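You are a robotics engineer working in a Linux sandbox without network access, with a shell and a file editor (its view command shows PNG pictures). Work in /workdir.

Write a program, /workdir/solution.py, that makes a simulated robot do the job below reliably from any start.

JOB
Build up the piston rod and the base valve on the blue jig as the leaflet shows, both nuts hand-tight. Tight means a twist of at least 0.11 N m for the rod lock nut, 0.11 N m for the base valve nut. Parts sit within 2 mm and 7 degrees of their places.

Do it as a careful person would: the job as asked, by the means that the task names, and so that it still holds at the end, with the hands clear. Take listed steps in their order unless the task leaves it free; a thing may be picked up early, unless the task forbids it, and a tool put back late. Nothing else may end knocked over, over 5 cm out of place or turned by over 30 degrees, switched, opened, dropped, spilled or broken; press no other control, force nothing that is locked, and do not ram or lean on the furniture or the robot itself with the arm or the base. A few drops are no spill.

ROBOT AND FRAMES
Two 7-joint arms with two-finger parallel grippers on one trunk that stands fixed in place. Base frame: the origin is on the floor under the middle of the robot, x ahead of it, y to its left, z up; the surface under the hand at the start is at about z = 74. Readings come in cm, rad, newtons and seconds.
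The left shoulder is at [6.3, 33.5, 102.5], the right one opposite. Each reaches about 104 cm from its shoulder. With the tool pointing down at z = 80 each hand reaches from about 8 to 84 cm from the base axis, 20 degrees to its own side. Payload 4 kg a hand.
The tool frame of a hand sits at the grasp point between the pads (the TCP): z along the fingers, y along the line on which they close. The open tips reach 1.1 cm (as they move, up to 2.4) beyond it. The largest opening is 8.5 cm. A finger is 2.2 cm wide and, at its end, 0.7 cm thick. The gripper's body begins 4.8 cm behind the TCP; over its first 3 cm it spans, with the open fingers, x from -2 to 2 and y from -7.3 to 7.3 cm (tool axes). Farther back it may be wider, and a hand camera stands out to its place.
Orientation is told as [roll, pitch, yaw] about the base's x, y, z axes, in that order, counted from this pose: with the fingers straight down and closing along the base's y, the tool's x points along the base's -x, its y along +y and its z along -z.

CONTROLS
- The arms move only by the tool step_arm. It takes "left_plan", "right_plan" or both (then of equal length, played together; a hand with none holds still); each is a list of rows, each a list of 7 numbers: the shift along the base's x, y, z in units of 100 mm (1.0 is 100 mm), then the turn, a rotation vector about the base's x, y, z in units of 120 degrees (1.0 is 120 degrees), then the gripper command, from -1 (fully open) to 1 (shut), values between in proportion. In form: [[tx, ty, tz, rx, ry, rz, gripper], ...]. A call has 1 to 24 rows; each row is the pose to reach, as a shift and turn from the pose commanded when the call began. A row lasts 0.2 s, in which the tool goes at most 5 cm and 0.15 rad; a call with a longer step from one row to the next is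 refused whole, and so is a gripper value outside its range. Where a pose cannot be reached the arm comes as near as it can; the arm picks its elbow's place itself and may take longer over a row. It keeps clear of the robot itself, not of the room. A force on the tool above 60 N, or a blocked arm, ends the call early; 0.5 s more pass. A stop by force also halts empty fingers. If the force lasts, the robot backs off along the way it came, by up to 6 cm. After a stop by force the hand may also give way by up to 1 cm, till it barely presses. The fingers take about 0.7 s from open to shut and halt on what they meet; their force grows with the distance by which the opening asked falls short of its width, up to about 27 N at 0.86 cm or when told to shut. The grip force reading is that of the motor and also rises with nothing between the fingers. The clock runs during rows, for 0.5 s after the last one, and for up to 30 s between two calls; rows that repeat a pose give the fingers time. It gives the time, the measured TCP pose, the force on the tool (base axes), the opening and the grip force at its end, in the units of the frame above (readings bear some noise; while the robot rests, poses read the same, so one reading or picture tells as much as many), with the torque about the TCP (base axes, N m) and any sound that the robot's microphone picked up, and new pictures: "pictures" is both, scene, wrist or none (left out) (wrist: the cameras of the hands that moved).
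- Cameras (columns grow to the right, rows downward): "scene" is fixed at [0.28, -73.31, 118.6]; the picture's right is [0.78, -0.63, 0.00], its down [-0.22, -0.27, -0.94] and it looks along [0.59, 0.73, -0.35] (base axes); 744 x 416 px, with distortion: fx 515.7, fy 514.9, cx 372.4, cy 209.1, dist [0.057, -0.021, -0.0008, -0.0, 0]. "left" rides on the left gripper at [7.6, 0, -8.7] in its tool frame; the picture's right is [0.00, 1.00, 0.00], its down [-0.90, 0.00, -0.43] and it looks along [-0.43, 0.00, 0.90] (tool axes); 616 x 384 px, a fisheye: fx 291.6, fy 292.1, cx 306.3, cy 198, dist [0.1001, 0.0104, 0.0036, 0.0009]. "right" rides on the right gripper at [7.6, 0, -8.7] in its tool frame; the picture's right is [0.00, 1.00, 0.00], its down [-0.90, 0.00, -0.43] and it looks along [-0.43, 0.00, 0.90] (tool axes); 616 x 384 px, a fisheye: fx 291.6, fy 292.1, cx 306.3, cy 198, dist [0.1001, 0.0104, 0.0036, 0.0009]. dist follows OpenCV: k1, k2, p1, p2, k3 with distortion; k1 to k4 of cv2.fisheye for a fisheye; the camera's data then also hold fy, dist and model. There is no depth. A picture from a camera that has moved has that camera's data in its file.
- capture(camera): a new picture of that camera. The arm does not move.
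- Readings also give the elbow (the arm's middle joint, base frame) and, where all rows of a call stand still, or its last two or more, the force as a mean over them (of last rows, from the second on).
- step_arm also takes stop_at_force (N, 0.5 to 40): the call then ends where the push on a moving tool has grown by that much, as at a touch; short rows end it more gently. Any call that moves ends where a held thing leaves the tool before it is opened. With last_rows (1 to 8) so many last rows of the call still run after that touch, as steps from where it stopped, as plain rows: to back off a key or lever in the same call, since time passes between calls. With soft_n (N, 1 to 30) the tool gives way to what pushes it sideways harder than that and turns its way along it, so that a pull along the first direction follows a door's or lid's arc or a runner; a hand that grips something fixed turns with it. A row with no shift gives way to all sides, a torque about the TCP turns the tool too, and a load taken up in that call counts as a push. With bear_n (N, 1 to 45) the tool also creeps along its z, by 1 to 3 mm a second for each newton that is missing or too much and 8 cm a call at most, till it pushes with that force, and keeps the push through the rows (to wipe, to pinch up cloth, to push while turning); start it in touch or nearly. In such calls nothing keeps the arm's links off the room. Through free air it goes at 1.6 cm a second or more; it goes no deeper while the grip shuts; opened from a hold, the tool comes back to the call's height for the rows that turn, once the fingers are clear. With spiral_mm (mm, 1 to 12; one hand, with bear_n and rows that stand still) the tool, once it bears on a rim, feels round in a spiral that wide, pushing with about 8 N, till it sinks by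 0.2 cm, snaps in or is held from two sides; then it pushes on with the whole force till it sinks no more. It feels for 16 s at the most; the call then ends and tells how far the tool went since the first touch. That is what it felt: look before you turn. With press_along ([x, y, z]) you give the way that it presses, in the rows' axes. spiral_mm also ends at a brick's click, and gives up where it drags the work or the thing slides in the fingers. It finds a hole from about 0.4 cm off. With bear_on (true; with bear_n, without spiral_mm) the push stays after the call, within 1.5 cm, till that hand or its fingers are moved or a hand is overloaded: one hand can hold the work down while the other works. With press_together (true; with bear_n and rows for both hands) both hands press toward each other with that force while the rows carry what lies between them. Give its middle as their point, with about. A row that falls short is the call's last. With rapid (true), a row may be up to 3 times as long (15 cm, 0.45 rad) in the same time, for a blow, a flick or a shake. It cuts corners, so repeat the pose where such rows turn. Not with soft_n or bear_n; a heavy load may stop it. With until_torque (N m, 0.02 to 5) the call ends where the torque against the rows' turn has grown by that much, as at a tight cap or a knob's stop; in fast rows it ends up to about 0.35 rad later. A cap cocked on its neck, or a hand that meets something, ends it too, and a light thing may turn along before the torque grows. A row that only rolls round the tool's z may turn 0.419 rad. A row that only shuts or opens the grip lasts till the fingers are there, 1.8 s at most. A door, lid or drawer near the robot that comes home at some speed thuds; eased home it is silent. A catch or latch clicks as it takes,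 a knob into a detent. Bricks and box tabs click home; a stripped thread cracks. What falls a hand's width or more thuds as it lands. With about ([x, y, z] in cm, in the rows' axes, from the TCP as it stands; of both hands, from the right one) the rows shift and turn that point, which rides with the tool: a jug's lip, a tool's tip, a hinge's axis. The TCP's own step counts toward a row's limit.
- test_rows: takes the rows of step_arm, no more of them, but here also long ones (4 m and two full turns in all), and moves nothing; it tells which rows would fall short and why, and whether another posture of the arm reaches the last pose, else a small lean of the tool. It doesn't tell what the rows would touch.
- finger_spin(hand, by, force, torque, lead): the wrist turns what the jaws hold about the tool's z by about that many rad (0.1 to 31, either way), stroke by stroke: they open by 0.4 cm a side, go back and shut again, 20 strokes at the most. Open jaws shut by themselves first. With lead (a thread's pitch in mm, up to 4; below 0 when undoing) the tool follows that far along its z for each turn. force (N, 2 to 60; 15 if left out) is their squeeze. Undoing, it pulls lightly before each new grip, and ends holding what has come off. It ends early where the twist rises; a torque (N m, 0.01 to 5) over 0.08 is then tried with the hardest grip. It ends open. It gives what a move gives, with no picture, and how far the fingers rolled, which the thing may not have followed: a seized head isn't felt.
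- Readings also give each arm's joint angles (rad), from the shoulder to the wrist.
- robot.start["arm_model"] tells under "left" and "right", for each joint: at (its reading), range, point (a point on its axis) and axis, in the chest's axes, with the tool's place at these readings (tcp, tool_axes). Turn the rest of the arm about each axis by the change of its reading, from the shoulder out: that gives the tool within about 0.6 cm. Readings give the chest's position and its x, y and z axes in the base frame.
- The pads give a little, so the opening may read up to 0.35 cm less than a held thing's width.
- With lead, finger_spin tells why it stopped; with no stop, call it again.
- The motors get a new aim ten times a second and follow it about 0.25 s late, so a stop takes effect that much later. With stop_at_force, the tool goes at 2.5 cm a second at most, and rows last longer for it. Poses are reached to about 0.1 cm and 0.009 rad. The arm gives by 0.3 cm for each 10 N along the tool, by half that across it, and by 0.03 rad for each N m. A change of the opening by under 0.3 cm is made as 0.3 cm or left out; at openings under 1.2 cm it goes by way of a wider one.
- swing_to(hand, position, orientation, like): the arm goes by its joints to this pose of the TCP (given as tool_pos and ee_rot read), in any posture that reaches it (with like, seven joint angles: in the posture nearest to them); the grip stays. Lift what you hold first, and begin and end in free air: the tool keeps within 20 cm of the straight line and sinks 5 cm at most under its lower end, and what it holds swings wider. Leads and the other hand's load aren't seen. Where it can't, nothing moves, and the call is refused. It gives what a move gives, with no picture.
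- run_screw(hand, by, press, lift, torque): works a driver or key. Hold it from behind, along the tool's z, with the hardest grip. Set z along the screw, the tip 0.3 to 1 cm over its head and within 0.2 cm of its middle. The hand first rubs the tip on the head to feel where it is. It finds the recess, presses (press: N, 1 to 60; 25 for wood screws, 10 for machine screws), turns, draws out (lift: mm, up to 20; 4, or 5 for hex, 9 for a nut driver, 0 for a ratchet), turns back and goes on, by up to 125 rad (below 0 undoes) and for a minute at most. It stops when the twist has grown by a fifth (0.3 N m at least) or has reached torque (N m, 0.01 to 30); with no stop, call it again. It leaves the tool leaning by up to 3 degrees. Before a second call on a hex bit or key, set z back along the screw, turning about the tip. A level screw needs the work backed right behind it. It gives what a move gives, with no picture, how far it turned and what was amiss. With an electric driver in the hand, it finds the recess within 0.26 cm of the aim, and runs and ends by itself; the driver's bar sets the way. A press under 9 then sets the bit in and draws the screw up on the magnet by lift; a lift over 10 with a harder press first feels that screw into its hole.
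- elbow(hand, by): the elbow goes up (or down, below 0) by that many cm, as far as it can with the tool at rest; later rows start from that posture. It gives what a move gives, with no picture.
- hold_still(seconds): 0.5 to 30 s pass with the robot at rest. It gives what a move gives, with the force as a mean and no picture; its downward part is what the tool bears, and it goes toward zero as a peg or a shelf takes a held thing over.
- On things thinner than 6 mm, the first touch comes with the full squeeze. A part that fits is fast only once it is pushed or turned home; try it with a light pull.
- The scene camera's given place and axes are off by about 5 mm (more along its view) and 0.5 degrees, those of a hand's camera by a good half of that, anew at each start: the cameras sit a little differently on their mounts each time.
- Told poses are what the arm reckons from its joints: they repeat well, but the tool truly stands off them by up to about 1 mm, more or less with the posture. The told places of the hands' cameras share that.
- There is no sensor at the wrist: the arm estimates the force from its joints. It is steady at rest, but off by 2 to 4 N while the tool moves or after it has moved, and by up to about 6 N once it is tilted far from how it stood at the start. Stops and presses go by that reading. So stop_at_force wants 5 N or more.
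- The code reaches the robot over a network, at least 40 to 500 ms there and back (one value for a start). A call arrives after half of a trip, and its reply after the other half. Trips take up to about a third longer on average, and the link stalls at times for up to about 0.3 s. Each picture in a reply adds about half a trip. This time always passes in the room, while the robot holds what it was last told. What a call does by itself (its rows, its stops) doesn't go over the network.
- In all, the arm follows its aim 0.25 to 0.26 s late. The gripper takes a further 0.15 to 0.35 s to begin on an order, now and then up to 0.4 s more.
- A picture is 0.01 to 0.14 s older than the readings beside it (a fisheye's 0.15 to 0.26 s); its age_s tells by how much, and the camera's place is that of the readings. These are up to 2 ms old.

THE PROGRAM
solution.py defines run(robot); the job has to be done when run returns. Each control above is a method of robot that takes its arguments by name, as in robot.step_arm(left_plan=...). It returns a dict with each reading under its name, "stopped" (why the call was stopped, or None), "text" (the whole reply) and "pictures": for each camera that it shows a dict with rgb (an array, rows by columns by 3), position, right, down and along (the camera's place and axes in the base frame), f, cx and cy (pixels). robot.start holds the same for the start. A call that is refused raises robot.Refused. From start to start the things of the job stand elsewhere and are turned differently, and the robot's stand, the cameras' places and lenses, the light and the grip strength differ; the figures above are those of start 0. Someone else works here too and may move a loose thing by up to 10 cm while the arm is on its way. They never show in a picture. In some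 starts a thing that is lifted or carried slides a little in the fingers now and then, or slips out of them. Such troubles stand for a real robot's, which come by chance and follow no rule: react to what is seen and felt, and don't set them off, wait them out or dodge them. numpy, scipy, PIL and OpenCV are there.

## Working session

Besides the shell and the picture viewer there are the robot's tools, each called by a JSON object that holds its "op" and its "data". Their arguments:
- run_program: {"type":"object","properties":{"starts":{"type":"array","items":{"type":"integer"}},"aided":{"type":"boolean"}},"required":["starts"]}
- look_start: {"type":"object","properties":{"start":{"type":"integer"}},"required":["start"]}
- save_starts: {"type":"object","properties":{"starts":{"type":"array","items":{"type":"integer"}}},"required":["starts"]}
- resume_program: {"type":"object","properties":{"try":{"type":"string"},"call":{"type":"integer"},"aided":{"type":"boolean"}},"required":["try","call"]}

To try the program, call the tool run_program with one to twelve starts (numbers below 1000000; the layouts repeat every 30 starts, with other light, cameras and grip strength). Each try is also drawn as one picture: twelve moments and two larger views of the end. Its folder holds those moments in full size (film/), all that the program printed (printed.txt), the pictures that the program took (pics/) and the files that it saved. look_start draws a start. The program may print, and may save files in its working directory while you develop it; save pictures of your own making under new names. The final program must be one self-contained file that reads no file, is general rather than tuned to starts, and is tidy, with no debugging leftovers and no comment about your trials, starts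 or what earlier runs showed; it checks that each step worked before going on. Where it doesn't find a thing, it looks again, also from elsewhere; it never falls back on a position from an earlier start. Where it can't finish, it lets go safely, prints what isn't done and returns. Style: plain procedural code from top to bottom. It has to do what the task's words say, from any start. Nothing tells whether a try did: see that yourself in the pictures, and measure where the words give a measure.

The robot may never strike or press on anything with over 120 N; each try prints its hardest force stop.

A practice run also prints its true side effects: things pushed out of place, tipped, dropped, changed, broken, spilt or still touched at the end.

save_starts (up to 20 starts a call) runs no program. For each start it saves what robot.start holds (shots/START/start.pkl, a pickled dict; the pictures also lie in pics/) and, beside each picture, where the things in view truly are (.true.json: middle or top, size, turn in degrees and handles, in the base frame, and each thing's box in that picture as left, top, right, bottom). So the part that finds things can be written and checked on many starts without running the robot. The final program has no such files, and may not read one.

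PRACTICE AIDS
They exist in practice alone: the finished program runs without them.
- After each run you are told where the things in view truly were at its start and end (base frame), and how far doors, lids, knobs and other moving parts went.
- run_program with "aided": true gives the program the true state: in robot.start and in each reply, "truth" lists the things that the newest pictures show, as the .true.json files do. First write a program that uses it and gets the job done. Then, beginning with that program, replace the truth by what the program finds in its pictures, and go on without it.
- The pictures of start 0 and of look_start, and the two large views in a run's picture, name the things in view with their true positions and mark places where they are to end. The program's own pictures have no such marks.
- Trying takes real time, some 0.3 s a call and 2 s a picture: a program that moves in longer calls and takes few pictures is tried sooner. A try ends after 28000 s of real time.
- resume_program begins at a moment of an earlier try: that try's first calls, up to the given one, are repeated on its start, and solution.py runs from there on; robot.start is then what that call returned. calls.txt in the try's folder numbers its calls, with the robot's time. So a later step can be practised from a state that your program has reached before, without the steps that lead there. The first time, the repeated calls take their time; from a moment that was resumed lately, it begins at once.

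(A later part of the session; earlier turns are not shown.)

{"op": "run_program", "data": {"starts": [241,242,243,244,245,246,247,248,249,250,251,252], "aided": true}}

```text
start 241: the program ran to its end; ended at 1012 s after 497 calls; force stops 0; side effects: none; picture: runs/026_start241/film.png
truly, at the start (base frame, cm): foam buffer middle [53.7, 16.3, 75.3], turned -178.0 degrees; striker cap middle [69.1, 5.4, 74.5], turned -122.0 degrees; rod seal middle [46.0, -0.7, 74.4], turned 19.0 degrees; guide bush middle [45.7, 23.2, 75.0], turned 108.0 degrees; rebound bumper middle [36.4, -4.3, 74.5], turned -50.0 degrees; top-out spring middle [84.2, 12.0, 75.3], turned 169.0 degrees; spring collar middle [76.3, 13.8, 74.4], turned -9.0 degrees; stop plate middle [66.8, -40.1, 76.1], turned -78.0 degrees; small valve disc middle [64.5, -29.1, 76.0], turned -78.0 degrees; large valve disc middle [70.0, -28.0, 76.0], turned -78.0 degrees; banded piston middle [40.1, -32.8, 74.7], turned -122.0 degrees; large valve disc middle [71.1, -33.4, 76.0], turned -78.0 degrees; small valve disc middle [65.6, -34.6, 76.0], turned -78.0 degrees; spacer sleeve middle [55.0, -18.9, 74.5], turned -78.0 degrees; valve body middle [49.6, -17.4, 74.5], turned 163.0 degrees; large valve disc middle [72.3, -38.9, 76.0], turned -78.0 degrees
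truly, at the end (base frame, cm): foam buffer middle [65.0, -7.5, 79.5], turned 137.0 degrees; striker cap middle [65.0, -7.5, 81.3], turned -134.0 degrees; rod seal middle [65.0, -7.5, 82.2], turned -1.0 degrees; guide bush middle [65.0, -7.5, 83.7], turned 78.0 degrees; rebound bumper middle [65.0, -7.5, 85.2], turned -72.0 degrees; top-out spring middle [65.0, -7.5, 86.9], turned 162.0 degrees; spring collar middle [65.0, -7.5, 88.6], turned -16.0 degrees; stop plate middle [65.0, -7.5, 89.9], turned -58.0 degrees; banded piston middle [65.0, -7.5, 91.4], turned -92.0 degrees; large valve disc middle [65.0, -7.5, 90.5], turned -55.0 degrees; valve body middle [49.6, -17.4, 74.5], turned 163.0 degrees; large valve disc middle [72.3, -38.9, 76.0], turned -78.0 degrees; cone spring middle [76.1, -15.8, 74.6], turned -106.0 degrees; valve bolt middle [48.5, -39.6, 76.1], turned 82.0 degrees; rod lock nut middle [72.0, 30.0, 74.6], turned -153.0 degrees; base valve nut middle [78.5, -28.6, 74.5], turned 131.0 degrees
retry rod lock nut call 424
retry rod lock nut call 442
retry rod lock nut call 460
retry rod lock nut call 478
retry rod lock nut call 496
Not fitted: rod lock nut, valve bolt, valve body, large disc, cone spring, base valve nut

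start 242: the program ran to its end; ended at 926 s after 497 calls; force stops 0; side effects: none; picture: runs/026_start242/film.png
truly, at the start (base frame, cm): foam buffer middle [59.0, 8.0, 75.3], turned -158.0 degrees; striker cap middle [52.0, -0.7, 74.5], turned 99.0 degrees; rod seal middle [73.5, 13.7, 74.4], turned 48.0 degrees; guide bush middle [50.5, 16.6, 75.0], turned -27.0 degrees; rebound bumper middle [57.9, 13.5, 74.5], turned 106.0 degrees; top-out spring middle [92.8, 8.2, 75.3], turned -95.0 degrees; spring collar middle [74.1, -7.8, 74.4], turned -157.0 degrees; stop plate middle [70.6, -34.4, 76.1], turned -80.0 degrees; small valve disc middle [68.6, -23.4, 76.0], turned -80.0 degrees; large valve disc middle [74.1, -22.4, 76.0], turned -80.0 degrees; banded piston middle [67.4, -44.7, 74.7], turned -58.0 degrees; large valve disc middle [75.1, -27.9, 76.0], turned -80.0 degrees; small valve disc middle [69.6, -28.9, 76.0], turned -80.0 degrees; spacer sleeve middle [56.3, -33.3, 74.5], turned 12.0 degrees; valve body middle [59.7, -21.8, 74.5], turned 66.0 degrees; large valve disc middle [76.1, -33.4, 76.0], turned -80.0 degrees
truly, at the end (base frame, cm): foam buffer middle [65.0, -2.4, 79.5], turned -131.0 degrees; striker cap middle [65.0, -2.5, 81.3], turned 105.0 degrees; rod seal middle [65.0, -2.5, 82.2], turned 43.0 degrees; guide bush middle [65.0, -2.5, 83.7], turned -75.0 degrees; rebound bumper middle [65.0, -2.5, 85.2], turned 121.0 degrees; top-out spring middle [64.9, -2.5, 86.9], turned -97.0 degrees; spring collar middle [65.0, -2.4, 88.6], turned -176.0 degrees; stop plate middle [65.0, -2.4, 89.9], turned -43.0 degrees; large valve disc middle [64.9, -2.5, 92.3], turned -60.0 degrees; banded piston middle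 [65.0, -2.4, 91.4], turned -17.0 degrees; large valve disc middle [75.1, -27.9, 76.0], turned -80.0 degrees; spacer sleeve middle [65.0, -2.4, 93.2], turned 77.0 degrees; valve body middle [59.7, -21.8, 74.5], turned 66.0 degrees; cone spring middle [52.8, -45.7, 74.6], turned 170.0 degrees; valve bolt middle [48.2, -8.4, 76.1], turned 111.0 degrees; rod lock nut middle [68.0, 36.0, 74.6], turned -147.0 degrees
retry rod lock nut call 424
retry rod lock nut call 442
retry rod lock nut call 460
retry rod lock nut call 478
retry rod lock nut call 496
Not fitted: rod lock nut, valve bolt, valve body, large disc, cone spring, base valve nut

start 243: the program ran to its end; ended at 2893 s after 1238 calls; force stops 0; side effects: none; picture: runs/026_start243/film.png
truly, at the start (base frame, cm): foam buffer middle [85.7, 29.5, 75.3], turned -110.0 degrees; striker cap middle [71.4, 14.8, 74.5], turned 173.0 degrees; rod seal middle [48.1, -7.6, 74.4], turned 124.0 degrees; guide bush middle [32.5, 3.0, 75.0], turned -125.0 degrees; rebound bumper middle [54.6, 11.9, 74.5], turned 8.0 degrees; top-out spring middle [81.9, 21.2, 75.3], turned -145.0 degrees; spring collar middle [58.8, 21.7, 74.4], turned -142.0 degrees; stop plate middle [61.1, -38.2, 76.1], turned -114.0 degrees; small valve disc middle [65.7, -28.0, 76.0], turned -114.0 degrees; large valve disc middle [70.8, -30.2, 76.0], turned -114.0 degrees; banded piston middle [50.6, -22.0, 74.7], turned -35.0 degrees; large valve disc middle [68.5, -35.4, 76.0], turned -114.0 degrees; small valve disc middle [63.4, -33.1, 76.0], turned -114.0 degrees; spacer sleeve middle [33.5, -26.1, 74.5], turned -108.0 degrees; valve body middle [68.9, -17.7, 74.5], turned -177.0 degrees; large valve disc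 middle [66.3, -40.5, 76.0], turned -114.0 degrees
truly, at the end (base frame, cm): foam buffer middle [60.0, -2.5, 79.5], turned -137.0 degrees; striker cap middle [60.0, -2.5, 81.3], turned 170.0 degrees; rod seal middle [60.0, -2.5, 82.2], turned 80.0 degrees; guide bush middle [60.0, -2.5, 83.7], turned -105.0 degrees; rebound bumper middle [60.0, -2.5, 85.2], turned -3.0 degrees; top-out spring middle [60.0, -2.4, 86.9], turned -164.0 degrees; spring collar middle [60.0, -2.4, 88.6], turned 178.0 degrees; stop plate middle [60.0, -2.5, 89.9], turned -90.0 degrees; large valve disc middle [60.0, -2.5, 92.3], turned -81.0 degrees; banded piston middle [60.0, -2.5, 91.4], turned -14.0 degrees; small valve disc middle [60.0, -2.5, 92.5], turned -77.0 degrees; spacer sleeve middle [60.0, -2.5, 93.2], turned -72.0 degrees; valve body middle [60.0, -12.6, 78.9], turned -157.0 degrees; large valve disc middle [59.9, -12.5, 79.6], turned -105.0 degrees; cone spring middle [22.2, -31.6, 74.9], turned 84.0 degrees; valve bolt middle [60.0, -12.5, 79.7], turned 150.0 degrees
retry rod lock nut call 430
retry cone spring call 642
retry cone spring call 893
retry cone spring call 977
retry cone spring call 1061
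retry cone spring call 1237
Not fitted: cone spring, base valve nut

start 244: the program ran to its end; ended at 2310 s after 1095 calls; force stops 0; side effects: none; picture: runs/026_start244/film.png
truly, at the start (base frame, cm): foam buffer middle [63.3, 37.9, 75.3], turned 13.0 degrees; striker cap middle [64.7, 30.7, 74.5], turned -54.0 degrees; rod seal middle [55.7, 38.1, 74.4], turned -154.0 degrees; guide bush middle [67.3, 50.0, 75.0], turned -91.0 degrees; rebound bumper middle [73.4, 28.7, 74.5], turned -15.0 degrees; top-out spring middle [73.6, 10.0, 75.3], turned 48.0 degrees; spring collar middle [48.8, 26.1, 74.4], turned -55.0 degrees; stop plate middle [63.3, -18.8, 76.1], turned -95.0 degrees; small valve disc middle [64.2, -7.6, 76.0], turned -95.0 degrees; large valve disc middle [69.8, -8.1, 76.0], turned -95.0 degrees; banded piston middle [48.8, -1.2, 74.7], turned -87.0 degrees; large valve disc middle [69.3, -13.7, 76.0], turned -95.0 degrees; small valve disc middle [63.8, -13.2, 76.0], turned -95.0 degrees; spacer sleeve middle [41.7, -6.6, 74.5], turned 176.0 degrees; valve body middle [66.2, -0.7, 74.5], turned 180.0 degrees; large valve disc middle [68.9, -19.3, 76.0], turned -95.0 degrees
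truly, at the end (base frame, cm): foam buffer middle [60.0, 17.5, 79.5], turned -2.0 degrees; striker cap middle [60.1, 17.5, 81.3], turned -68.0 degrees; rod seal middle [60.0, 17.5, 82.2], turned -147.0 degrees; guide bush middle [60.0, 17.5, 83.7], turned -128.0 degrees; rebound bumper middle [60.0, 17.5, 85.2], turned -35.0 degrees; top-out spring middle [60.0, 17.6, 86.9], turned 87.0 degrees; spring collar middle [60.0, 17.5, 88.6], turned -63.0 degrees; stop plate middle [60.0, 17.5, 89.9], turned -60.0 degrees; small valve disc middle [60.0, 17.5, 92.5], turned -66.0 degrees; large valve disc middle [60.0, 7.5, 79.6], turned -70.0 degrees; banded piston middle [60.0, 17.5, 91.4], turned -60.0 degrees; large valve disc middle [60.1, 17.5, 92.3], turned -64.0 degrees; spacer sleeve middle [60.0, 17.5, 93.2], turned 176.0 degrees; valve body middle [60.0, 7.5, 78.9], turned 129.0 degrees; cone spring middle [70.6, 30.1, 74.9], turned -50.0 degrees; valve bolt middle [60.0, 7.5, 79.7], turned -152.0 degrees
retry rod lock nut call 438
retry cone spring call 754
retry cone spring call 842
retry cone spring call 926
retry cone spring call 1010
retry cone spring call 1094
Not fitted: cone spring, base valve nut

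start 245: the program ran to its end; ended at 2176 s after 1077 calls; force stops 0; side effects: none; picture: runs/026_start245/film.png
truly, at the start (base frame, cm): foam buffer middle [69.0, 29.2, 75.3], turned 107.0 degrees; striker cap middle [50.5, 25.4, 74.5], turned -90.0 degrees; rod seal middle [54.6, 6.7, 74.4], turned 84.0 degrees; guide bush middle [52.6, 12.9, 75.0], turned -8.0 degrees; rebound bumper middle [75.4, 10.7, 74.5], turned 80.0 degrees; top-out spring middle [40.0, 1.8, 75.3], turned 19.0 degrees; spring collar middle [71.1, -3.6, 74.4], turned -79.0 degrees; stop plate middle [57.9, -39.5, 76.1], turned -85.0 degrees; small valve disc middle [56.9, -28.4, 76.0], turned -85.0 degrees; large valve disc middle [62.5, -27.8, 76.0], turned -85.0 degrees; banded piston middle [69.3, 7.3, 74.7], turned -124.0 degrees; large valve disc middle [63.0, -33.4, 76.0], turned -85.0 degrees; small valve disc middle [57.4, -33.9, 76.0], turned -85.0 degrees; spacer sleeve middle [71.9, -20.2, 74.5], turned 94.0 degrees; valve body middle [45.9, -43.1, 74.5], turned -97.0 degrees; large valve disc middle [63.5, -39.0, 76.0], turned -85.0 degrees
truly, at the end (base frame, cm): foam buffer middle [60.0, -2.5, 79.5], turned 71.0 degrees; striker cap middle [60.0, -2.5, 81.3], turned -105.0 degrees; rod seal middle [60.0, -2.5, 82.2], turned 111.0 degrees; guide bush middle [60.0, -2.5, 83.7], turned -16.0 degrees; rebound bumper middle [59.9, -2.5, 85.2], turned 90.0 degrees; top-out spring middle [59.9, -2.5, 86.9], turned 42.0 degrees; spring collar middle [60.0, -2.5, 88.6], turned -131.0 degrees; stop plate middle [60.0, -2.5, 89.9], turned -16.0 degrees; large valve disc middle [60.0, -2.5, 92.3], turned -69.0 degrees; banded piston middle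 [60.0, -2.5, 91.4], turned -135.0 degrees; large valve disc middle [60.0, -12.5, 79.6], turned -80.0 degrees; small valve disc middle [60.0, -2.4, 92.6], turned -70.0 degrees; spacer sleeve middle [60.0, -2.5, 93.2], turned 104.0 degrees; valve body middle [60.0, -12.5, 78.9], turned -39.0 degrees; large valve disc middle [60.0, -2.5, 90.6], turned -46.0 degrees; cone spring middle [60.9, -26.8, 75.4], turned -106.0 degrees
retry cone spring call 740
retry cone spring call 824
retry cone spring call 908
retry cone spring call 992
retry cone spring call 1076
Not fitted: cone spring, base valve nut

start 246: the program ran to its end; ended at 2738 s after 1342 calls; force stops 0; side effects: w rod cone on the floor; picture: runs/026_start246/film.png
truly, at the start (base frame, cm): foam buffer middle [78.9, 34.3, 75.3], turned 145.0 degrees; striker cap middle [53.9, -10.1, 74.5], turned -159.0 degrees; rod seal middle [45.5, 22.4, 74.4], turned -123.0 degrees; guide bush middle [74.8, 1.8, 75.0], turned 63.0 degrees; rebound bumper middle [39.9, -4.6, 74.5], turned 81.0 degrees; top-out spring middle [86.4, 33.8, 75.3], turned 170.0 degrees; spring collar middle [47.9, 3.5, 74.4], turned 18.0 degrees; stop plate middle [68.7, -37.6, 76.1], turned -73.0 degrees; small valve disc middle [65.4, -26.9, 76.0], turned -73.0 degrees; large valve disc middle [70.8, -25.2, 76.0], turned -73.0 degrees; banded piston middle [40.4, -25.7, 74.7], turned -40.0 degrees; large valve disc middle [72.4, -30.6, 76.0], turned -73.0 degrees; small valve disc middle [67.0, -32.2, 76.0], turned -73.0 degrees; spacer sleeve middle [50.2, -35.2, 74.5], turned -152.0 degrees; valve body middle [74.3, -6.8, 74.5], turned -38.0 degrees; large valve disc middle [74.0, -36.0, 76.0], turned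 -73.0 degrees
truly, at the end (base frame, cm): foam buffer middle [65.0, 2.5, 79.5], turned 91.0 degrees; striker cap middle [65.0, 2.5, 81.3], turned -149.0 degrees; rod seal middle [65.0, 2.5, 82.2], turned -139.0 degrees; guide bush middle [65.0, 2.5, 83.7], turned 14.0 degrees; rebound bumper middle [65.0, 2.6, 85.2], turned 60.0 degrees; top-out spring middle [65.1, 2.6, 86.9], turned 137.0 degrees; spring collar middle [65.0, 2.5, 88.6], turned -11.0 degrees; stop plate middle [65.0, 2.6, 89.9], turned -45.0 degrees; small valve disc middle [65.0, 2.5, 92.6], turned -56.0 degrees; large valve disc middle [65.0, 2.5, 92.3], turned -46.0 degrees; banded piston middle [65.0, 2.5, 91.4], turned -14.0 degrees; large valve disc middle [65.0, 2.5, 90.6], turned -45.0 degrees; spacer sleeve middle [65.0, 2.5, 93.2], turned -124.0 degrees; valve body middle [64.9, -7.5, 78.9], turned -49.0 degrees; large valve disc middle [64.9, -7.5, 79.6], turned -54.0 degrees; valve bolt middle [65.0, -7.5, 79.7], turned -150.0 degrees
retry rod lock nut call 450
retry cone spring call 818
retry cone spring call 1089
retry cone spring call 1173
retry cone spring call 1257
retry cone spring call 1341
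Not fitted: cone spring, base valve nut

start 247: the program ran to its end; ended at 2102 s after 901 calls; force stops 0; side effects: none; picture: runs/026_start247/film.png
truly, at the start (base frame, cm): foam buffer middle [91.5, 22.8, 75.3], turned -88.0 degrees; striker cap middle [42.0, 28.0, 74.5], turned -118.0 degrees; rod seal middle [68.9, 21.6, 74.4], turned -42.0 degrees; guide bush middle [71.4, 11.4, 75.0], turned -139.0 degrees; rebound bumper middle [49.6, -7.8, 74.5], turned -139.0 degrees; top-out spring middle [71.3, -7.9, 75.3], turned 160.0 degrees; spring collar middle [46.5, 6.2, 74.4], turned -79.0 degrees; stop plate middle [56.0, -30.8, 76.1], turned -88.0 degrees; small valve disc middle [55.6, -19.6, 76.0], turned -88.0 degrees; large valve disc middle [61.2, -19.4, 76.0], turned -88.0 degrees; banded piston middle [49.3, 21.3, 74.7], turned 73.0 degrees; large valve disc middle [61.4, -25.0, 76.0], turned -88.0 degrees; small valve disc middle [55.8, -25.2, 76.0], turned -88.0 degrees; spacer sleeve middle [39.3, -3.2, 74.5], turned 141.0 degrees; valve body middle [72.4, -33.1, 74.5], turned -34.0 degrees; large valve disc middle [61.6, -30.6, 76.0], turned -88.0 degrees
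truly, at the end (base frame, cm): foam buffer middle [60.0, 7.6, 79.5], turned -102.0 degrees; striker cap middle [60.0, 7.5, 81.3], turned -161.0 degrees; rod seal middle [60.0, 7.5, 82.2], turned 111.0 degrees; guide bush middle [60.0, 7.5, 83.7], turned -148.0 degrees; rebound bumper middle [60.0, 7.5, 85.2], turned -133.0 degrees; top-out spring middle [60.0, 7.6, 86.9], turned 164.0 degrees; spring collar middle [60.0, 7.5, 88.6], turned -67.0 degrees; stop plate middle [60.0, 7.5, 89.9], turned -90.0 degrees; large valve disc middle [59.8, -21.6, 74.9], turned -49.0 degrees; banded piston middle [60.0, 7.5, 91.4], turned 56.0 degrees; small valve disc middle [60.0, 7.5, 92.5], turned -14.0 degrees; spacer sleeve middle [60.0, 7.5, 93.1], turned 109.0 degrees; valve body middle [72.4, -33.1, 74.5], turned -34.0 degrees; large valve disc middle [60.0, 7.5, 92.3], turned -71.0 degrees; cone spring middle [52.9, 3.2, 74.6], turned 45.0 degrees; valve bolt middle [55.5, 27.0, 76.1], turned 157.0 degrees
retry rod seal call 138
retry large disc call 360
retry rod lock nut call 526
retry rod lock nut call 649
retry rod lock nut call 732
retry rod lock nut call 816
retry rod lock nut call 900
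Not fitted: rod lock nut, valve bolt, valve body, large disc, cone spring, base valve nut

start 248: the program ran to its end; ended at 2348 s after 1103 calls; force stops 0; side effects: none; picture: runs/026_start248/film.png
truly, at the start (base frame, cm): foam buffer middle [74.6, 27.7, 75.3], turned 84.0 degrees; striker cap middle [43.7, -4.6, 74.5], turned -76.0 degrees; rod seal middle [51.4, 13.8, 74.4], turned -6.0 degrees; guide bush middle [72.3, 34.7, 75.0], turned -90.0 degrees; rebound bumper middle [47.3, -11.3, 74.5], turned 69.0 degrees; top-out spring middle [68.5, 6.5, 75.3], turned -89.0 degrees; spring collar middle [40.0, 23.8, 74.4], turned 35.0 degrees; stop plate middle [67.6, -36.3, 76.1], turned -85.0 degrees; small valve disc middle [66.7, -25.1, 76.0], turned -85.0 degrees; large valve disc middle [72.3, -24.6, 76.0], turned -85.0 degrees; banded piston middle [47.4, 5.4, 74.7], turned -83.0 degrees; large valve disc middle [72.7, -30.2, 76.0], turned -85.0 degrees; small valve disc middle [67.2, -30.7, 76.0], turned -85.0 degrees; spacer sleeve middle [69.2, -10.2, 74.5], turned 129.0 degrees; valve body middle [72.3, -1.8, 74.5], turned 131.0 degrees; large valve disc middle [73.2, -35.8, 76.0], turned -85.0 degrees
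truly, at the end (base frame, cm): foam buffer middle [60.0, -2.4, 79.5], turned 15.0 degrees; striker cap middle [60.0, -2.5, 81.3], turned -85.0 degrees; rod seal middle [60.0, -2.4, 82.2], turned -24.0 degrees; guide bush middle [60.0, -2.5, 83.7], turned -121.0 degrees; rebound bumper middle [60.0, -2.5, 85.2], turned 89.0 degrees; top-out spring middle [60.1, -2.5, 86.9], turned -77.0 degrees; spring collar middle [60.0, -2.5, 88.6], turned 6.0 degrees; stop plate middle [60.0, -2.5, 89.9], turned -60.0 degrees; small valve disc middle [60.0, -2.5, 92.5], turned -72.0 degrees; large valve disc middle [60.0, -12.4, 79.6], turned -100.0 degrees; banded piston middle [60.0, -2.5, 91.4], turned -46.0 degrees; large valve disc middle [60.0, -2.4, 90.6], turned -52.0 degrees; spacer sleeve middle [60.0, -2.4, 93.2], turned 119.0 degrees; valve body middle [60.0, -12.4, 78.9], turned 61.0 degrees; large valve disc middle [60.0, -2.5, 92.3], turned -54.0 degrees; cone spring middle [42.4, -39.1, 74.9], turned -97.0 degrees
retry cone spring call 766
retry cone spring call 850
retry cone spring call 934
retry cone spring call 1018
retry cone spring call 1102
Not fitted: cone spring, base valve nut

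start 249: the program ran to its end; ended at 2159 s after 1083 calls; force stops 0; side effects: none; picture: runs/026_start249/film.png
truly, at the start (base frame, cm): foam buffer middle [54.3, 14.9, 75.3], turned -133.0 degrees; striker cap middle [72.2, 4.5, 74.5], turned -10.0 degrees; rod seal middle [77.4, 24.3, 74.4], turned 67.0 degrees; guide bush middle [86.6, 31.1, 75.0], turned 40.0 degrees; rebound bumper middle [71.5, 17.5, 74.5], turned 18.0 degrees; top-out spring middle [57.6, 7.3, 75.3], turned -45.0 degrees; spring collar middle [55.3, 0.9, 74.4], turned -163.0 degrees; stop plate middle [63.5, -28.9, 76.1], turned -105.0 degrees; small valve disc middle [66.5, -18.1, 76.0], turned -105.0 degrees; large valve disc middle [71.9, -19.6, 76.0], turned -105.0 degrees; banded piston middle [56.7, -23.8, 74.7], turned 10.0 degrees; large valve disc middle [70.4, -25.0, 76.0], turned -105.0 degrees; small valve disc middle [65.0, -23.5, 76.0], turned -105.0 degrees; spacer sleeve middle [76.4, -9.3, 74.5], turned -82.0 degrees; valve body middle [61.7, -40.5, 74.5], turned 163.0 degrees; large valve disc middle [68.9, -30.4, 76.0], turned -105.0 degrees
truly, at the end (base frame, cm): foam buffer middle [65.0, 2.5, 79.5], turned -138.0 degrees; striker cap middle [65.0, 2.5, 81.3], turned -30.0 degrees; rod seal middle [65.0, 2.6, 82.2], turned 46.0 degrees; guide bush middle [65.0, 2.5, 83.7], turned 12.0 degrees; rebound bumper middle [65.0, 2.5, 85.2], turned -2.0 degrees; top-out spring middle [65.0, 2.5, 86.9], turned -67.0 degrees; spring collar middle [65.0, 2.6, 88.6], turned -164.0 degrees; stop plate middle [65.0, 2.5, 89.9], turned -83.0 degrees; large valve disc middle [65.0, 2.5, 90.6], turned -98.0 degrees; banded piston middle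 [65.0, 2.5, 91.4], turned 30.0 degrees; large valve disc middle [65.0, -7.5, 79.6], turned -97.0 degrees; small valve disc middle [65.0, 2.5, 92.6], turned -88.0 degrees; spacer sleeve middle [65.0, 2.6, 93.2], turned -74.0 degrees; valve body middle [64.9, -7.5, 78.9], turned -157.0 degrees; large valve disc middle [65.0, 2.6, 92.3], turned -75.0 degrees; cone spring middle [66.0, -43.5, 74.9], turned 91.0 degrees
retry striker cap call 104
retry cone spring call 746
retry cone spring call 830
retry cone spring call 914
retry cone spring call 998
retry cone spring call 1082
Not fitted: cone spring, base valve nut

start 250: the program ran to its end; ended at 1260 s after 674 calls; force stops 0; side effects: none; picture: runs/026_start250/film.png
truly, at the start (base frame, cm): foam buffer middle [56.7, 29.3, 75.3], turned -176.0 degrees; striker cap middle [61.9, 19.1, 74.5], turned 59.0 degrees; rod seal middle [68.1, 33.2, 74.4], turned -70.0 degrees; guide bush middle [76.7, 43.0, 75.0], turned 56.0 degrees; rebound bumper middle [51.8, 1.7, 74.5], turned -126.0 degrees; top-out spring middle [56.2, 18.7, 75.3], turned 177.0 degrees; spring collar middle [73.9, 6.1, 74.4], turned -29.0 degrees; stop plate middle [71.2, -31.6, 76.1], turned -86.0 degrees; small valve disc middle [70.5, -20.4, 76.0], turned -86.0 degrees; large valve disc middle [76.1, -20.0, 76.0], turned -86.0 degrees; banded piston middle [53.2, 13.0, 74.7], turned 159.0 degrees; large valve disc middle [76.5, -25.6, 76.0], turned -86.0 degrees; small valve disc middle [70.9, -26.0, 76.0], turned -86.0 degrees; spacer sleeve middle [48.8, 7.4, 74.5], turned 104.0 degrees; valve body middle [55.2, -13.7, 74.5], turned 102.0 degrees; large valve disc middle [76.8, -31.2, 76.0], turned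 -86.0 degrees
truly, at the end (base frame, cm): foam buffer middle [65.0, 7.5, 79.5], turned 165.0 degrees; striker cap middle [65.0, 7.5, 81.3], turned 55.0 degrees; rod seal middle [65.0, 7.6, 82.2], turned -94.0 degrees; guide bush middle [65.0, 7.5, 83.7], turned 25.0 degrees; rebound bumper middle [65.0, 7.5, 85.2], turned -135.0 degrees; top-out spring middle [65.1, 7.5, 86.9], turned 159.0 degrees; spring collar middle [65.0, 7.5, 88.6], turned -89.0 degrees; stop plate middle [65.0, 7.5, 89.9], turned -54.0 degrees; large valve disc middle [65.0, 7.5, 90.6], turned -70.0 degrees; banded piston middle [54.6, 12.4, 75.6], turned 75.0 degrees; large valve disc middle [76.5, -25.6, 76.0], turned -86.0 degrees; small valve disc middle [70.9, -26.0, 76.0], turned -86.0 degrees; spacer sleeve middle [48.8, 7.4, 74.5], turned 104.0 degrees; valve body middle [55.2, -13.7, 74.5], turned 102.0 degrees; large valve disc middle [76.8, -31.2, 76.0], turned -86.0 degrees; cone spring middle [46.5, -7.9, 74.6], turned 46.0 degrees
retry banded piston call 336
retry banded piston call 421
retry banded piston call 505
retry banded piston call 589
retry banded piston call 673
Not fitted: banded piston, large disc, small disc, spacer sleeve, rod lock nut, valve bolt, valve body, large disc, cone spring, base valve nut

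start 251: the program ran to its end; ended at 1800 s after 749 calls; force stops 0; side effects: none; picture: runs/026_start251/film.png
truly, at the start (base frame, cm): foam buffer middle [72.7, 39.1, 75.3], turned -139.0 degrees; striker cap middle [61.5, 20.0, 74.5], turned -8.0 degrees; rod seal middle [82.0, 34.6, 74.4], turned 42.0 degrees; guide bush middle [50.6, 22.1, 75.0], turned -120.0 degrees; rebound bumper middle [75.3, 22.5, 74.5], turned -3.0 degrees; top-out spring middle [75.5, 47.7, 75.3], turned -173.0 degrees; spring collar middle [55.4, -2.4, 74.4], turned -59.0 degrees; stop plate middle [67.8, -28.5, 76.1], turned -98.0 degrees; small valve disc middle [69.4, -17.4, 76.0], turned -98.0 degrees; large valve disc middle [75.0, -18.2, 76.0], turned -98.0 degrees; banded piston middle [58.2, -10.5, 74.7], turned 34.0 degrees; large valve disc middle [74.2, -23.7, 76.0], turned -98.0 degrees; small valve disc middle [68.6, -22.9, 76.0], turned -98.0 degrees; spacer sleeve middle [82.8, -9.7, 74.5], turned 17.0 degrees; valve body middle [53.4, -20.8, 74.5], turned -162.0 degrees; large valve disc middle [73.4, -29.3, 76.0], turned -98.0 degrees
truly, at the end (base frame, cm): foam buffer middle [70.0, 7.5, 79.5], turned -168.0 degrees; striker cap middle [69.9, 7.5, 81.3], turned -6.0 degrees; guide bush middle [70.0, 7.5, 83.7], turned -138.0 degrees; large valve disc middle [70.0, -2.5, 79.6], turned -81.0 degrees; banded piston middle [69.9, 7.5, 91.4], turned 32.0 degrees; large valve disc middle [70.0, 7.5, 92.3], turned -79.0 degrees; valve body middle [70.0, -2.5, 78.9], turned 172.0 degrees; cone spring middle [70.1, -2.5, 80.3], turned 154.0 degrees; valve bolt middle [70.0, -2.5, 79.7], turned -95.0 degrees; rod lock nut middle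 [70.0, 7.5, 94.3], turned -180.0 degrees; base valve nut middle [70.0, -2.5, 81.4], turned -63.0 degrees
retry rod lock nut call 438
All parts are fitted and both nuts are tight.

start 252: the program ran to its end; ended at 2004 s after 929 calls; force stops 0; side effects: none; picture: runs/026_start252/film.png
truly, at the start (base frame, cm): foam buffer middle [48.4, 11.4, 75.3], turned -83.0 degrees; striker cap middle [40.3, 36.4, 74.5], turned -41.0 degrees; rod seal middle [86.5, 26.0, 74.4], turned 112.0 degrees; guide bush middle [59.4, 17.3, 75.0], turned 170.0 degrees; rebound bumper middle [88.9, 18.6, 74.5], turned 33.0 degrees; top-out spring middle [53.8, 3.6, 75.3], turned 147.0 degrees; spring collar middle [67.2, 26.0, 74.4], turned 19.0 degrees; stop plate middle [63.4, -23.3, 76.1], turned -111.0 degrees; large valve disc middle [72.7, -14.9, 76.0], turned -111.0 degrees; banded piston middle [50.0, -5.9, 74.7], turned 140.0 degrees; large valve disc middle [70.6, -20.1, 76.0], turned -111.0 degrees; spacer sleeve middle [46.9, 3.3, 74.5], turned 3.0 degrees; valve body middle [70.9, -4.3, 74.5], turned -62.0 degrees; large valve disc middle [68.6, -25.3, 76.0], turned -111.0 degrees; cone spring middle [52.9, -24.2, 74.6], turned 20.0 degrees; valve bolt middle [55.8, -12.5, 76.1], turned 134.0 degrees
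truly, at the end (base frame, cm): foam buffer middle [60.0, 7.5, 79.5], turned -97.0 degrees; striker cap middle [60.0, 7.5, 81.3], turned -74.0 degrees; rod seal middle [60.0, 7.5, 82.2], turned 94.0 degrees; guide bush middle [60.0, 7.5, 83.7], turned -167.0 degrees; rebound bumper middle [60.0, 7.5, 85.2], turned 14.0 degrees; top-out spring middle [60.0, 7.6, 86.9], turned 176.0 degrees; spring collar middle [60.0, 7.5, 88.6], turned 20.0 degrees; stop plate middle [60.0, 7.5, 89.9], turned -92.0 degrees; large valve disc middle [72.7, -14.9, 76.0], turned -111.0 degrees; banded piston middle [59.9, 7.5, 91.4], turned 171.0 degrees; small valve disc middle [59.9, 7.5, 92.6], turned -93.0 degrees; spacer sleeve middle [60.0, 7.5, 93.2], turned -30.0 degrees; valve body middle [70.9, -4.3, 74.5], turned -62.0 degrees; large valve disc middle [59.9, 7.5, 92.3], turned -94.0 degrees; cone spring middle [52.9, -24.2, 74.6], turned 20.0 degrees; valve bolt middle [55.8, -12.5, 76.1], turned 134.0 degrees
retry striker cap call 98
retry rod lock nut call 593
retry rod lock nut call 676
retry rod lock nut call 760
retry rod lock nut call 844
retry rod lock nut call 928
Not fitted: rod lock nut, valve bolt, valve body, large disc, cone spring, base valve nut
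```

```bash
cd /workdir; for s in 241 243 247 252; do echo == $s; awk '/>fit \(\(rod lock nut/{f=1} f' runs/026_start$s/trace.txt | grep -vE "spin|choose|>take|take  " | cut -c1-210 | head -19; done
```

```text
== 241
 405  822.4 >fit ((rod lock nut,rod,19.70))
 409  833.4   part_centre (view,rod lock nut,[74.29 31.42],74.00,0.84) -> [74.39 31.53]
 409  833.4   face_share (view,rod lock nut,[74.39 31.53],74.00) -> 1.00
 409  833.4   strangers_near (view,<name=rod lock nut xy=[74.39 31.53] foot=74.00 corner=None barred=()>) -> False
 409  833.4   corner_heading (view,(74.39,31.53,74.70),0.92) -> -5.23
 413  840.3   part_centre (view,rod lock nut,[74.39 31.53],74.00,0.84) -> [74.42 31.54]
 413  840.3   face_share (view,rod lock nut,[74.42 31.54],74.00) -> 1.00
 413  840.3   strangers_near (view,<name=rod lock nut xy=[74.42 31.54] foot=74.00 corner=-5.23 barred=()>) -> False
 413  840.3   >grasp (<rod lock nut [74.42 31.54] left t38 -5/180 post None>)
 417  848.4    holds (<rod lock nut [74.42 31.54] left t38 -5/180 post None>) -> True
 419  851.8    holds (<rod lock nut [74.42 31.54] left t38 -5/180 post None>) -> True
 419  851.8   grasp  -> True
 419  851.8  >set_down (<rod lock nut [74.42 31.54] left t38 -5/180 post None>)
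 424  865.0  set_down  -> None
 424  865.0 fit  -> False
 424  865.0 >fit ((rod lock nut,rod,19.70))
 427  869.9   part_centre (view,rod lock nut,[72. 30.],74.00,0.84) -> [71.95 30.17]
 427  869.9   face_share (view,rod lock nut,[71.95 30.17],74.00) -> 1.00
 427  869.9   strangers_near (view,<name=rod lock nut xy=[71.95 30.17] foot=74.00 corner=None barred=()>) -> False
== 243
 412  927.7 >fit ((rod lock nut,rod,19.70))
 415  935.8   part_centre (view,rod lock nut,[72.83 -1.61],74.00,0.84) -> [72.71 -1.55]
 415  935.8   face_share (view,rod lock nut,[72.71 -1.55],74.00) -> 1.00
 415  935.8   strangers_near (view,<name=rod lock nut xy=[72.71 -1.55] foot=74.00 corner=None barred=()>) -> False
 415  935.8   corner_heading (view,(72.71,-1.55,74.70),0.92) -> -1.51
 419  943.2   part_centre (view,rod lock nut,[72.71 -1.55],74.00,0.84) -> [72.68 -1.54]
 419  943.2   face_share (view,rod lock nut,[72.68 -1.54],74.00) -> 1.00
 419  943.2   strangers_near (view,<name=rod lock nut xy=[72.68 -1.54] foot=74.00 corner=-1.51 barred=()>) -> False
 419  943.2   >grasp (<rod lock nut [72.68 -1.54] left t38 -62/180 post None>)
 423  952.6    holds (<rod lock nut [72.68 -1.54] left t38 -62/180 post None>) -> True
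 425  956.5    holds (<rod lock nut [72.68 -1.54] left t38 -62/180 post None>) -> True
 425  956.5   grasp  -> True
 425  956.5  >set_down (<rod lock nut [72.68 -1.54] left t38 -62/180 post None>)
 430  972.2  set_down  -> None
 430  972.2 fit  -> False
 430  972.2 >fit ((rod lock nut,rod,19.70))
 435  982.0   sight (left,(rod lock nut,rod,19.70),-30.03,0) -> [59.93 -2.45]
 439  989.5   part_centre (view,rod lock nut,[68. 12.],74.00,0.84) -> [68.06 11.96]
 439  989.5   face_share (view,rod lock nut,[68.06 11.96],74.00) -> 1.00
== 247
 508  971.3 >fit ((rod lock nut,rod,19.70))
 511  978.1   part_centre (view,rod lock nut,[81.91 24.79],74.00,0.84) -> [81.89 24.92]
 511  978.1   face_share (view,rod lock nut,[81.89 24.92],74.00) -> 1.00
 511  978.1   strangers_near (view,<name=rod lock nut xy=[81.89 24.92] foot=74.00 corner=None barred=()>) -> False
 511  978.1   corner_heading (view,(81.89,24.92,74.70),0.92) -> -26.60
 515  984.9   part_centre (view,rod lock nut,[81.89 24.92],74.00,0.84) -> [81.9  24.91]
 515  984.9   face_share (view,rod lock nut,[81.9  24.91],74.00) -> 1.00
 515  984.9   strangers_near (view,<name=rod lock nut xy=[81.9  24.91] foot=74.00 corner=-26.60 barred=()>) -> False
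 515  984.9   >grasp (<rod lock nut [81.9  24.91] left t38 -7/-180 post None>)
 519  992.8    holds (<rod lock nut [81.9  24.91] left t38 -7/-180 post None>) -> True
 521  996.1    holds (<rod lock nut [81.9  24.91] left t38 -7/-180 post None>) -> True
 521  996.1   grasp  -> True
 521  996.1  >set_down (<rod lock nut [81.9  24.91] left t38 -7/-180 post None>)
 526 1008.8  set_down  -> None
 526 1008.8 fit  -> False
 526 1008.8 >fit ((rod lock nut,rod,19.70))
 531 1016.8   sight (left,(rod lock nut,rod,19.70),-29.94,0) -> [59.98  7.49]
 535 1022.5   part_centre (view,rod lock nut,[72. 24.],74.00,0.84) -> [71.97 24.02]
 535 1022.5   face_share (view,rod lock nut,[71.97 24.02],74.00) -> 1.00
== 252
 469  900.0 >fit ((rod lock nut,rod,19.70))
 475  912.9   sight (left,(rod lock nut,rod,19.70),-29.95,0) -> [60.12  7.53]
 479  918.7   part_centre (view,rod lock nut,[70.11 20.23],74.00,0.84) -> [70.16 20.25]
 479  918.7   face_share (view,rod lock nut,[70.16 20.25],74.00) -> 1.00
 479  918.7   strangers_near (view,<name=rod lock nut xy=[70.16 20.25] foot=74.00 corner=None barred=()>) -> False
 479  918.7   corner_heading (view,(70.16,20.25,74.70),0.92) -> 29.07
 480  920.9   sight (left,(rod lock nut,rod,19.70),-29.95,0) -> [60.12  7.53]
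 483  925.9   part_centre (view,rod lock nut,[70.16 20.25],74.00,0.84) -> [70.22 20.23]
 483  925.9   face_share (view,rod lock nut,[70.22 20.23],74.00) -> 1.00
 483  925.9   strangers_near (view,<name=rod lock nut xy=[70.22 20.23] foot=74.00 corner=29.07 barred=()>) -> False
 483  925.9   >grasp (<rod lock nut [70.22 20.23] left t0 -31/-30 post [60.12  7.53]>)
 487  934.0    holds (<rod lock nut [70.22 20.23] left t0 -31/-30 post [60.12  7.53]>) -> True
 489  937.4    holds (<rod lock nut [70.22 20.23] left t0 -31/-30 post [60.12  7.53]>) -> True
 489  937.4   grasp  -> True
 492  942.7  holds (<rod lock nut [70.22 20.23] left t0 -31/-30 post [60.12  7.53]>) -> True
 493  943.5   part_centre (view,rod lock nut,[54.94 10.51],95.76,0.60) -> [54.98 10.6 ]
 493  943.5  offset_in_hand (<rod lock nut [70.22 20.23] left t0 -31/-30 post [60.12  7.53]>) -> [0.04 0.09]
 494  945.3  >screw_on (<rod lock nut [70.22 20.23] left t0 -31/-30 post [60.07  7.44]>,(rod lock nut,rod,19.70))
 496  950.1   lower! left want [ 60.07   7.44  96.59 -29.95   0.  ] at [ 60.11   7.43  97.13 -29.77  -0.11] F [0.6, -0.8, -0.8] w 1.68 g 18.6 stopped in row 17 (left hand): the force on the tool changed by as m
```

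```bash
cd /workdir; for s in 244 245 248 249; do echo == $s; awk '/>fit \(\(cone/{f=1} f' runs/026_start$s/trace.txt | grep -vE "spin|choose|>take|take  |>fit|>wedge|strangers" | cut -c1-170 | head -25 | awk '/lower right|lower left/{l=$0; next} {if(l){print l; l=""} print}' | head -15; done
```

```text
== 244
 624 1350.0   sight (left,(cone spring,bolt,5.70),30.26,0) -> [60.11  7.44]
 628 1360.2   part_centre (view,cone spring,[70.03 14.93],74.00,0.84) -> [70.19 14.92]
 628 1360.2   face_share (view,cone spring,[70.19 14.92],74.00) -> 1.00
 628 1360.2   >grasp (<cone spring [70.19 14.92] left t0 100/30 post [60.11  7.44]>)
 638 1372.8     lower left want [ 70.19  14.92  76.55 100.     0.  ] at [ 70.19  14.89  76.64 100.3   -0.11] F [-0.2, 1.2, 1.5] w 2.01 g 1.5 
 638 1372.8    wedge  -> None
 641 1377.1     face_share (view,cone spring,[70.22 14.9 ],79.30) -> 0.06
 641 1377.1    holds (<cone spring [70.19 14.92] left t0 100/30 post [60.11  7.44]>) -> False
 641 1377.1   grasp  -> False
 642 1380.2   sight (left,(cone spring,bolt,5.70),30.26,0) -> [60.11  7.44]
 644 1392.8   text step_arm ['heard: thud']
 645 1396.0   part_centre (view,cone spring,[70.19 14.92],74.00,0.84) -> [69.34 14.19]
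 645 1396.0   face_share (view,cone spring,[69.34 14.19],74.00) -> 0.00
 646 1399.0   >survey ()
 673 1452.5   survey  -> 
== 245
 594 1275.6   sight (right,(cone spring,bolt,5.70),29.99,0) -> [ 59.98 -12.45]
 598 1281.7   part_centre (view,cone spring,[ 67.74 -16.97],74.00,0.84) -> [ 67.83 -16.92]
 598 1281.7   face_share (view,cone spring,[ 67.83 -16.92],74.00) -> 1.00
 598 1281.7   >grasp (<cone spring [ 67.83 -16.92] right t0 20/30 post [ 59.98 -12.45]>)
 609 1295.0     lower right want [ 67.83 -16.92  76.5   20.     0.  ] at [ 67.88 -16.89  76.8   19.92   0.  ] F [1.0, 1.2, 3.7] w 1.83 g 19.9 
 609 1295.0    wedge  -> None
 610 1295.7    move! right want [ 67.83 -16.92  78.55  20.     0.  ] at [ 67.8  -16.96  76.88  19.92  -0.29] F [-0.7, -0.2, -1.2] w 2.24 stopped in row 2 (right hand): th
 612 1297.9     face_share (view,cone spring,[ 67.77 -16.91],79.37) -> 0.00
 612 1297.9    holds (<cone spring [ 67.83 -16.92] right t0 20/30 post [ 59.98 -12.45]>) -> False
 612 1297.9   grasp  -> False
 613 1301.0   sight (right,(cone spring,bolt,5.70),29.99,0) -> [ 59.98 -12.45]
 616 1306.3   part_centre (view,cone spring,[ 67.83 -16.92],74.00,0.84) -> [ 67.82 -16.85]
 616 1306.3   face_share (view,cone spring,[ 67.82 -16.85],74.00) -> 1.00
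 616 1306.3   >grasp (<cone spring [ 67.82 -16.85] right t0 20/30 post [ 59.98 -12.45]>)
== 248
 650 1441.2   sight (right,(cone spring,bolt,5.70),29.86,0) -> [ 60.06 -12.45]
 654 1448.1   part_centre (view,cone spring,[ 48.86 -36.32],74.00,0.84) -> [ 48.86 -36.27]
 654 1448.1   face_share (view,cone spring,[ 48.86 -36.27],74.00) -> 1.00
 654 1448.1   >grasp (<cone spring [ 48.86 -36.27] right t0 0/30 post [ 60.06 -12.45]>)
 666 1461.9     lower right want [ 48.86 -36.27  76.45   0.     0.  ] at [ 48.91 -36.27  76.5    0.09   0.17] F [1.2, 0.8, -0.7] w 1.99 g 0.4 
 666 1461.9    wedge  -> None
 669 1466.3     face_share (view,cone spring,[ 48.83 -36.27],79.37) -> 0.08
 669 1466.3    holds (<cone spring [ 48.86 -36.27] right t0 0/30 post [ 60.06 -12.45]>) -> False
 669 1466.3   grasp  -> False
 670 1468.6   sight (right,(cone spring,bolt,5.70),29.86,0) -> [ 60.06 -12.45]
 672 1470.2   text step_arm ['heard: thud']
 673 1473.2   part_centre (view,cone spring,[ 48.86 -36.27],74.00,0.84) -> [ 49.03 -36.48]
 673 1473.2   face_share (view,cone spring,[ 49.03 -36.48],74.00) -> 0.00
 674 1475.6   >survey ()
 702 1531.3   survey  -> 
== 249
 625 1289.4   sight (right,(cone spring,bolt,5.70),20.05,7) -> [65.07 -7.42]
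 629 1296.2   part_centre (view,cone spring,[ 74.59 -42.58],74.00,0.84) -> [ 74.74 -42.76]
 629 1296.2   face_share (view,cone spring,[ 74.74 -42.76],74.00) -> 1.00
 629 1296.2   >grasp (<cone spring [ 74.74 -42.76] right t7 -10/20 post [65.07 -7.42]>)
 640 1308.4     lower right want [ 74.64 -42.74  76.62 -10.     7.  ] at [ 74.61 -42.76  76.68 -10.12   7.1 ] F [0.3, 0.1, 3.5] w 2.04 g 2.3 
 640 1308.4    wedge  -> None
 643 1312.3     face_share (view,cone spring,[ 74.72 -42.74],79.34) -> 0.04
 643 1312.3    holds (<cone spring [ 74.74 -42.76] right t7 -10/20 post [65.07 -7.42]>) -> False
 643 1312.3   grasp  -> False
 644 1314.6   sight (right,(cone spring,bolt,5.70),20.05,7) -> [65.07 -7.42]
 646 1316.2   text step_arm ['heard: thud']
 647 1319.0   part_centre (view,cone spring,[ 74.74 -42.76],74.00,0.84) -> [ 75.22 -42.05]
 647 1319.0   face_share (view,cone spring,[ 75.22 -42.05],74.00) -> 0.00
 648 1321.1   >survey ()
 676 1371.2   survey  -> 
```

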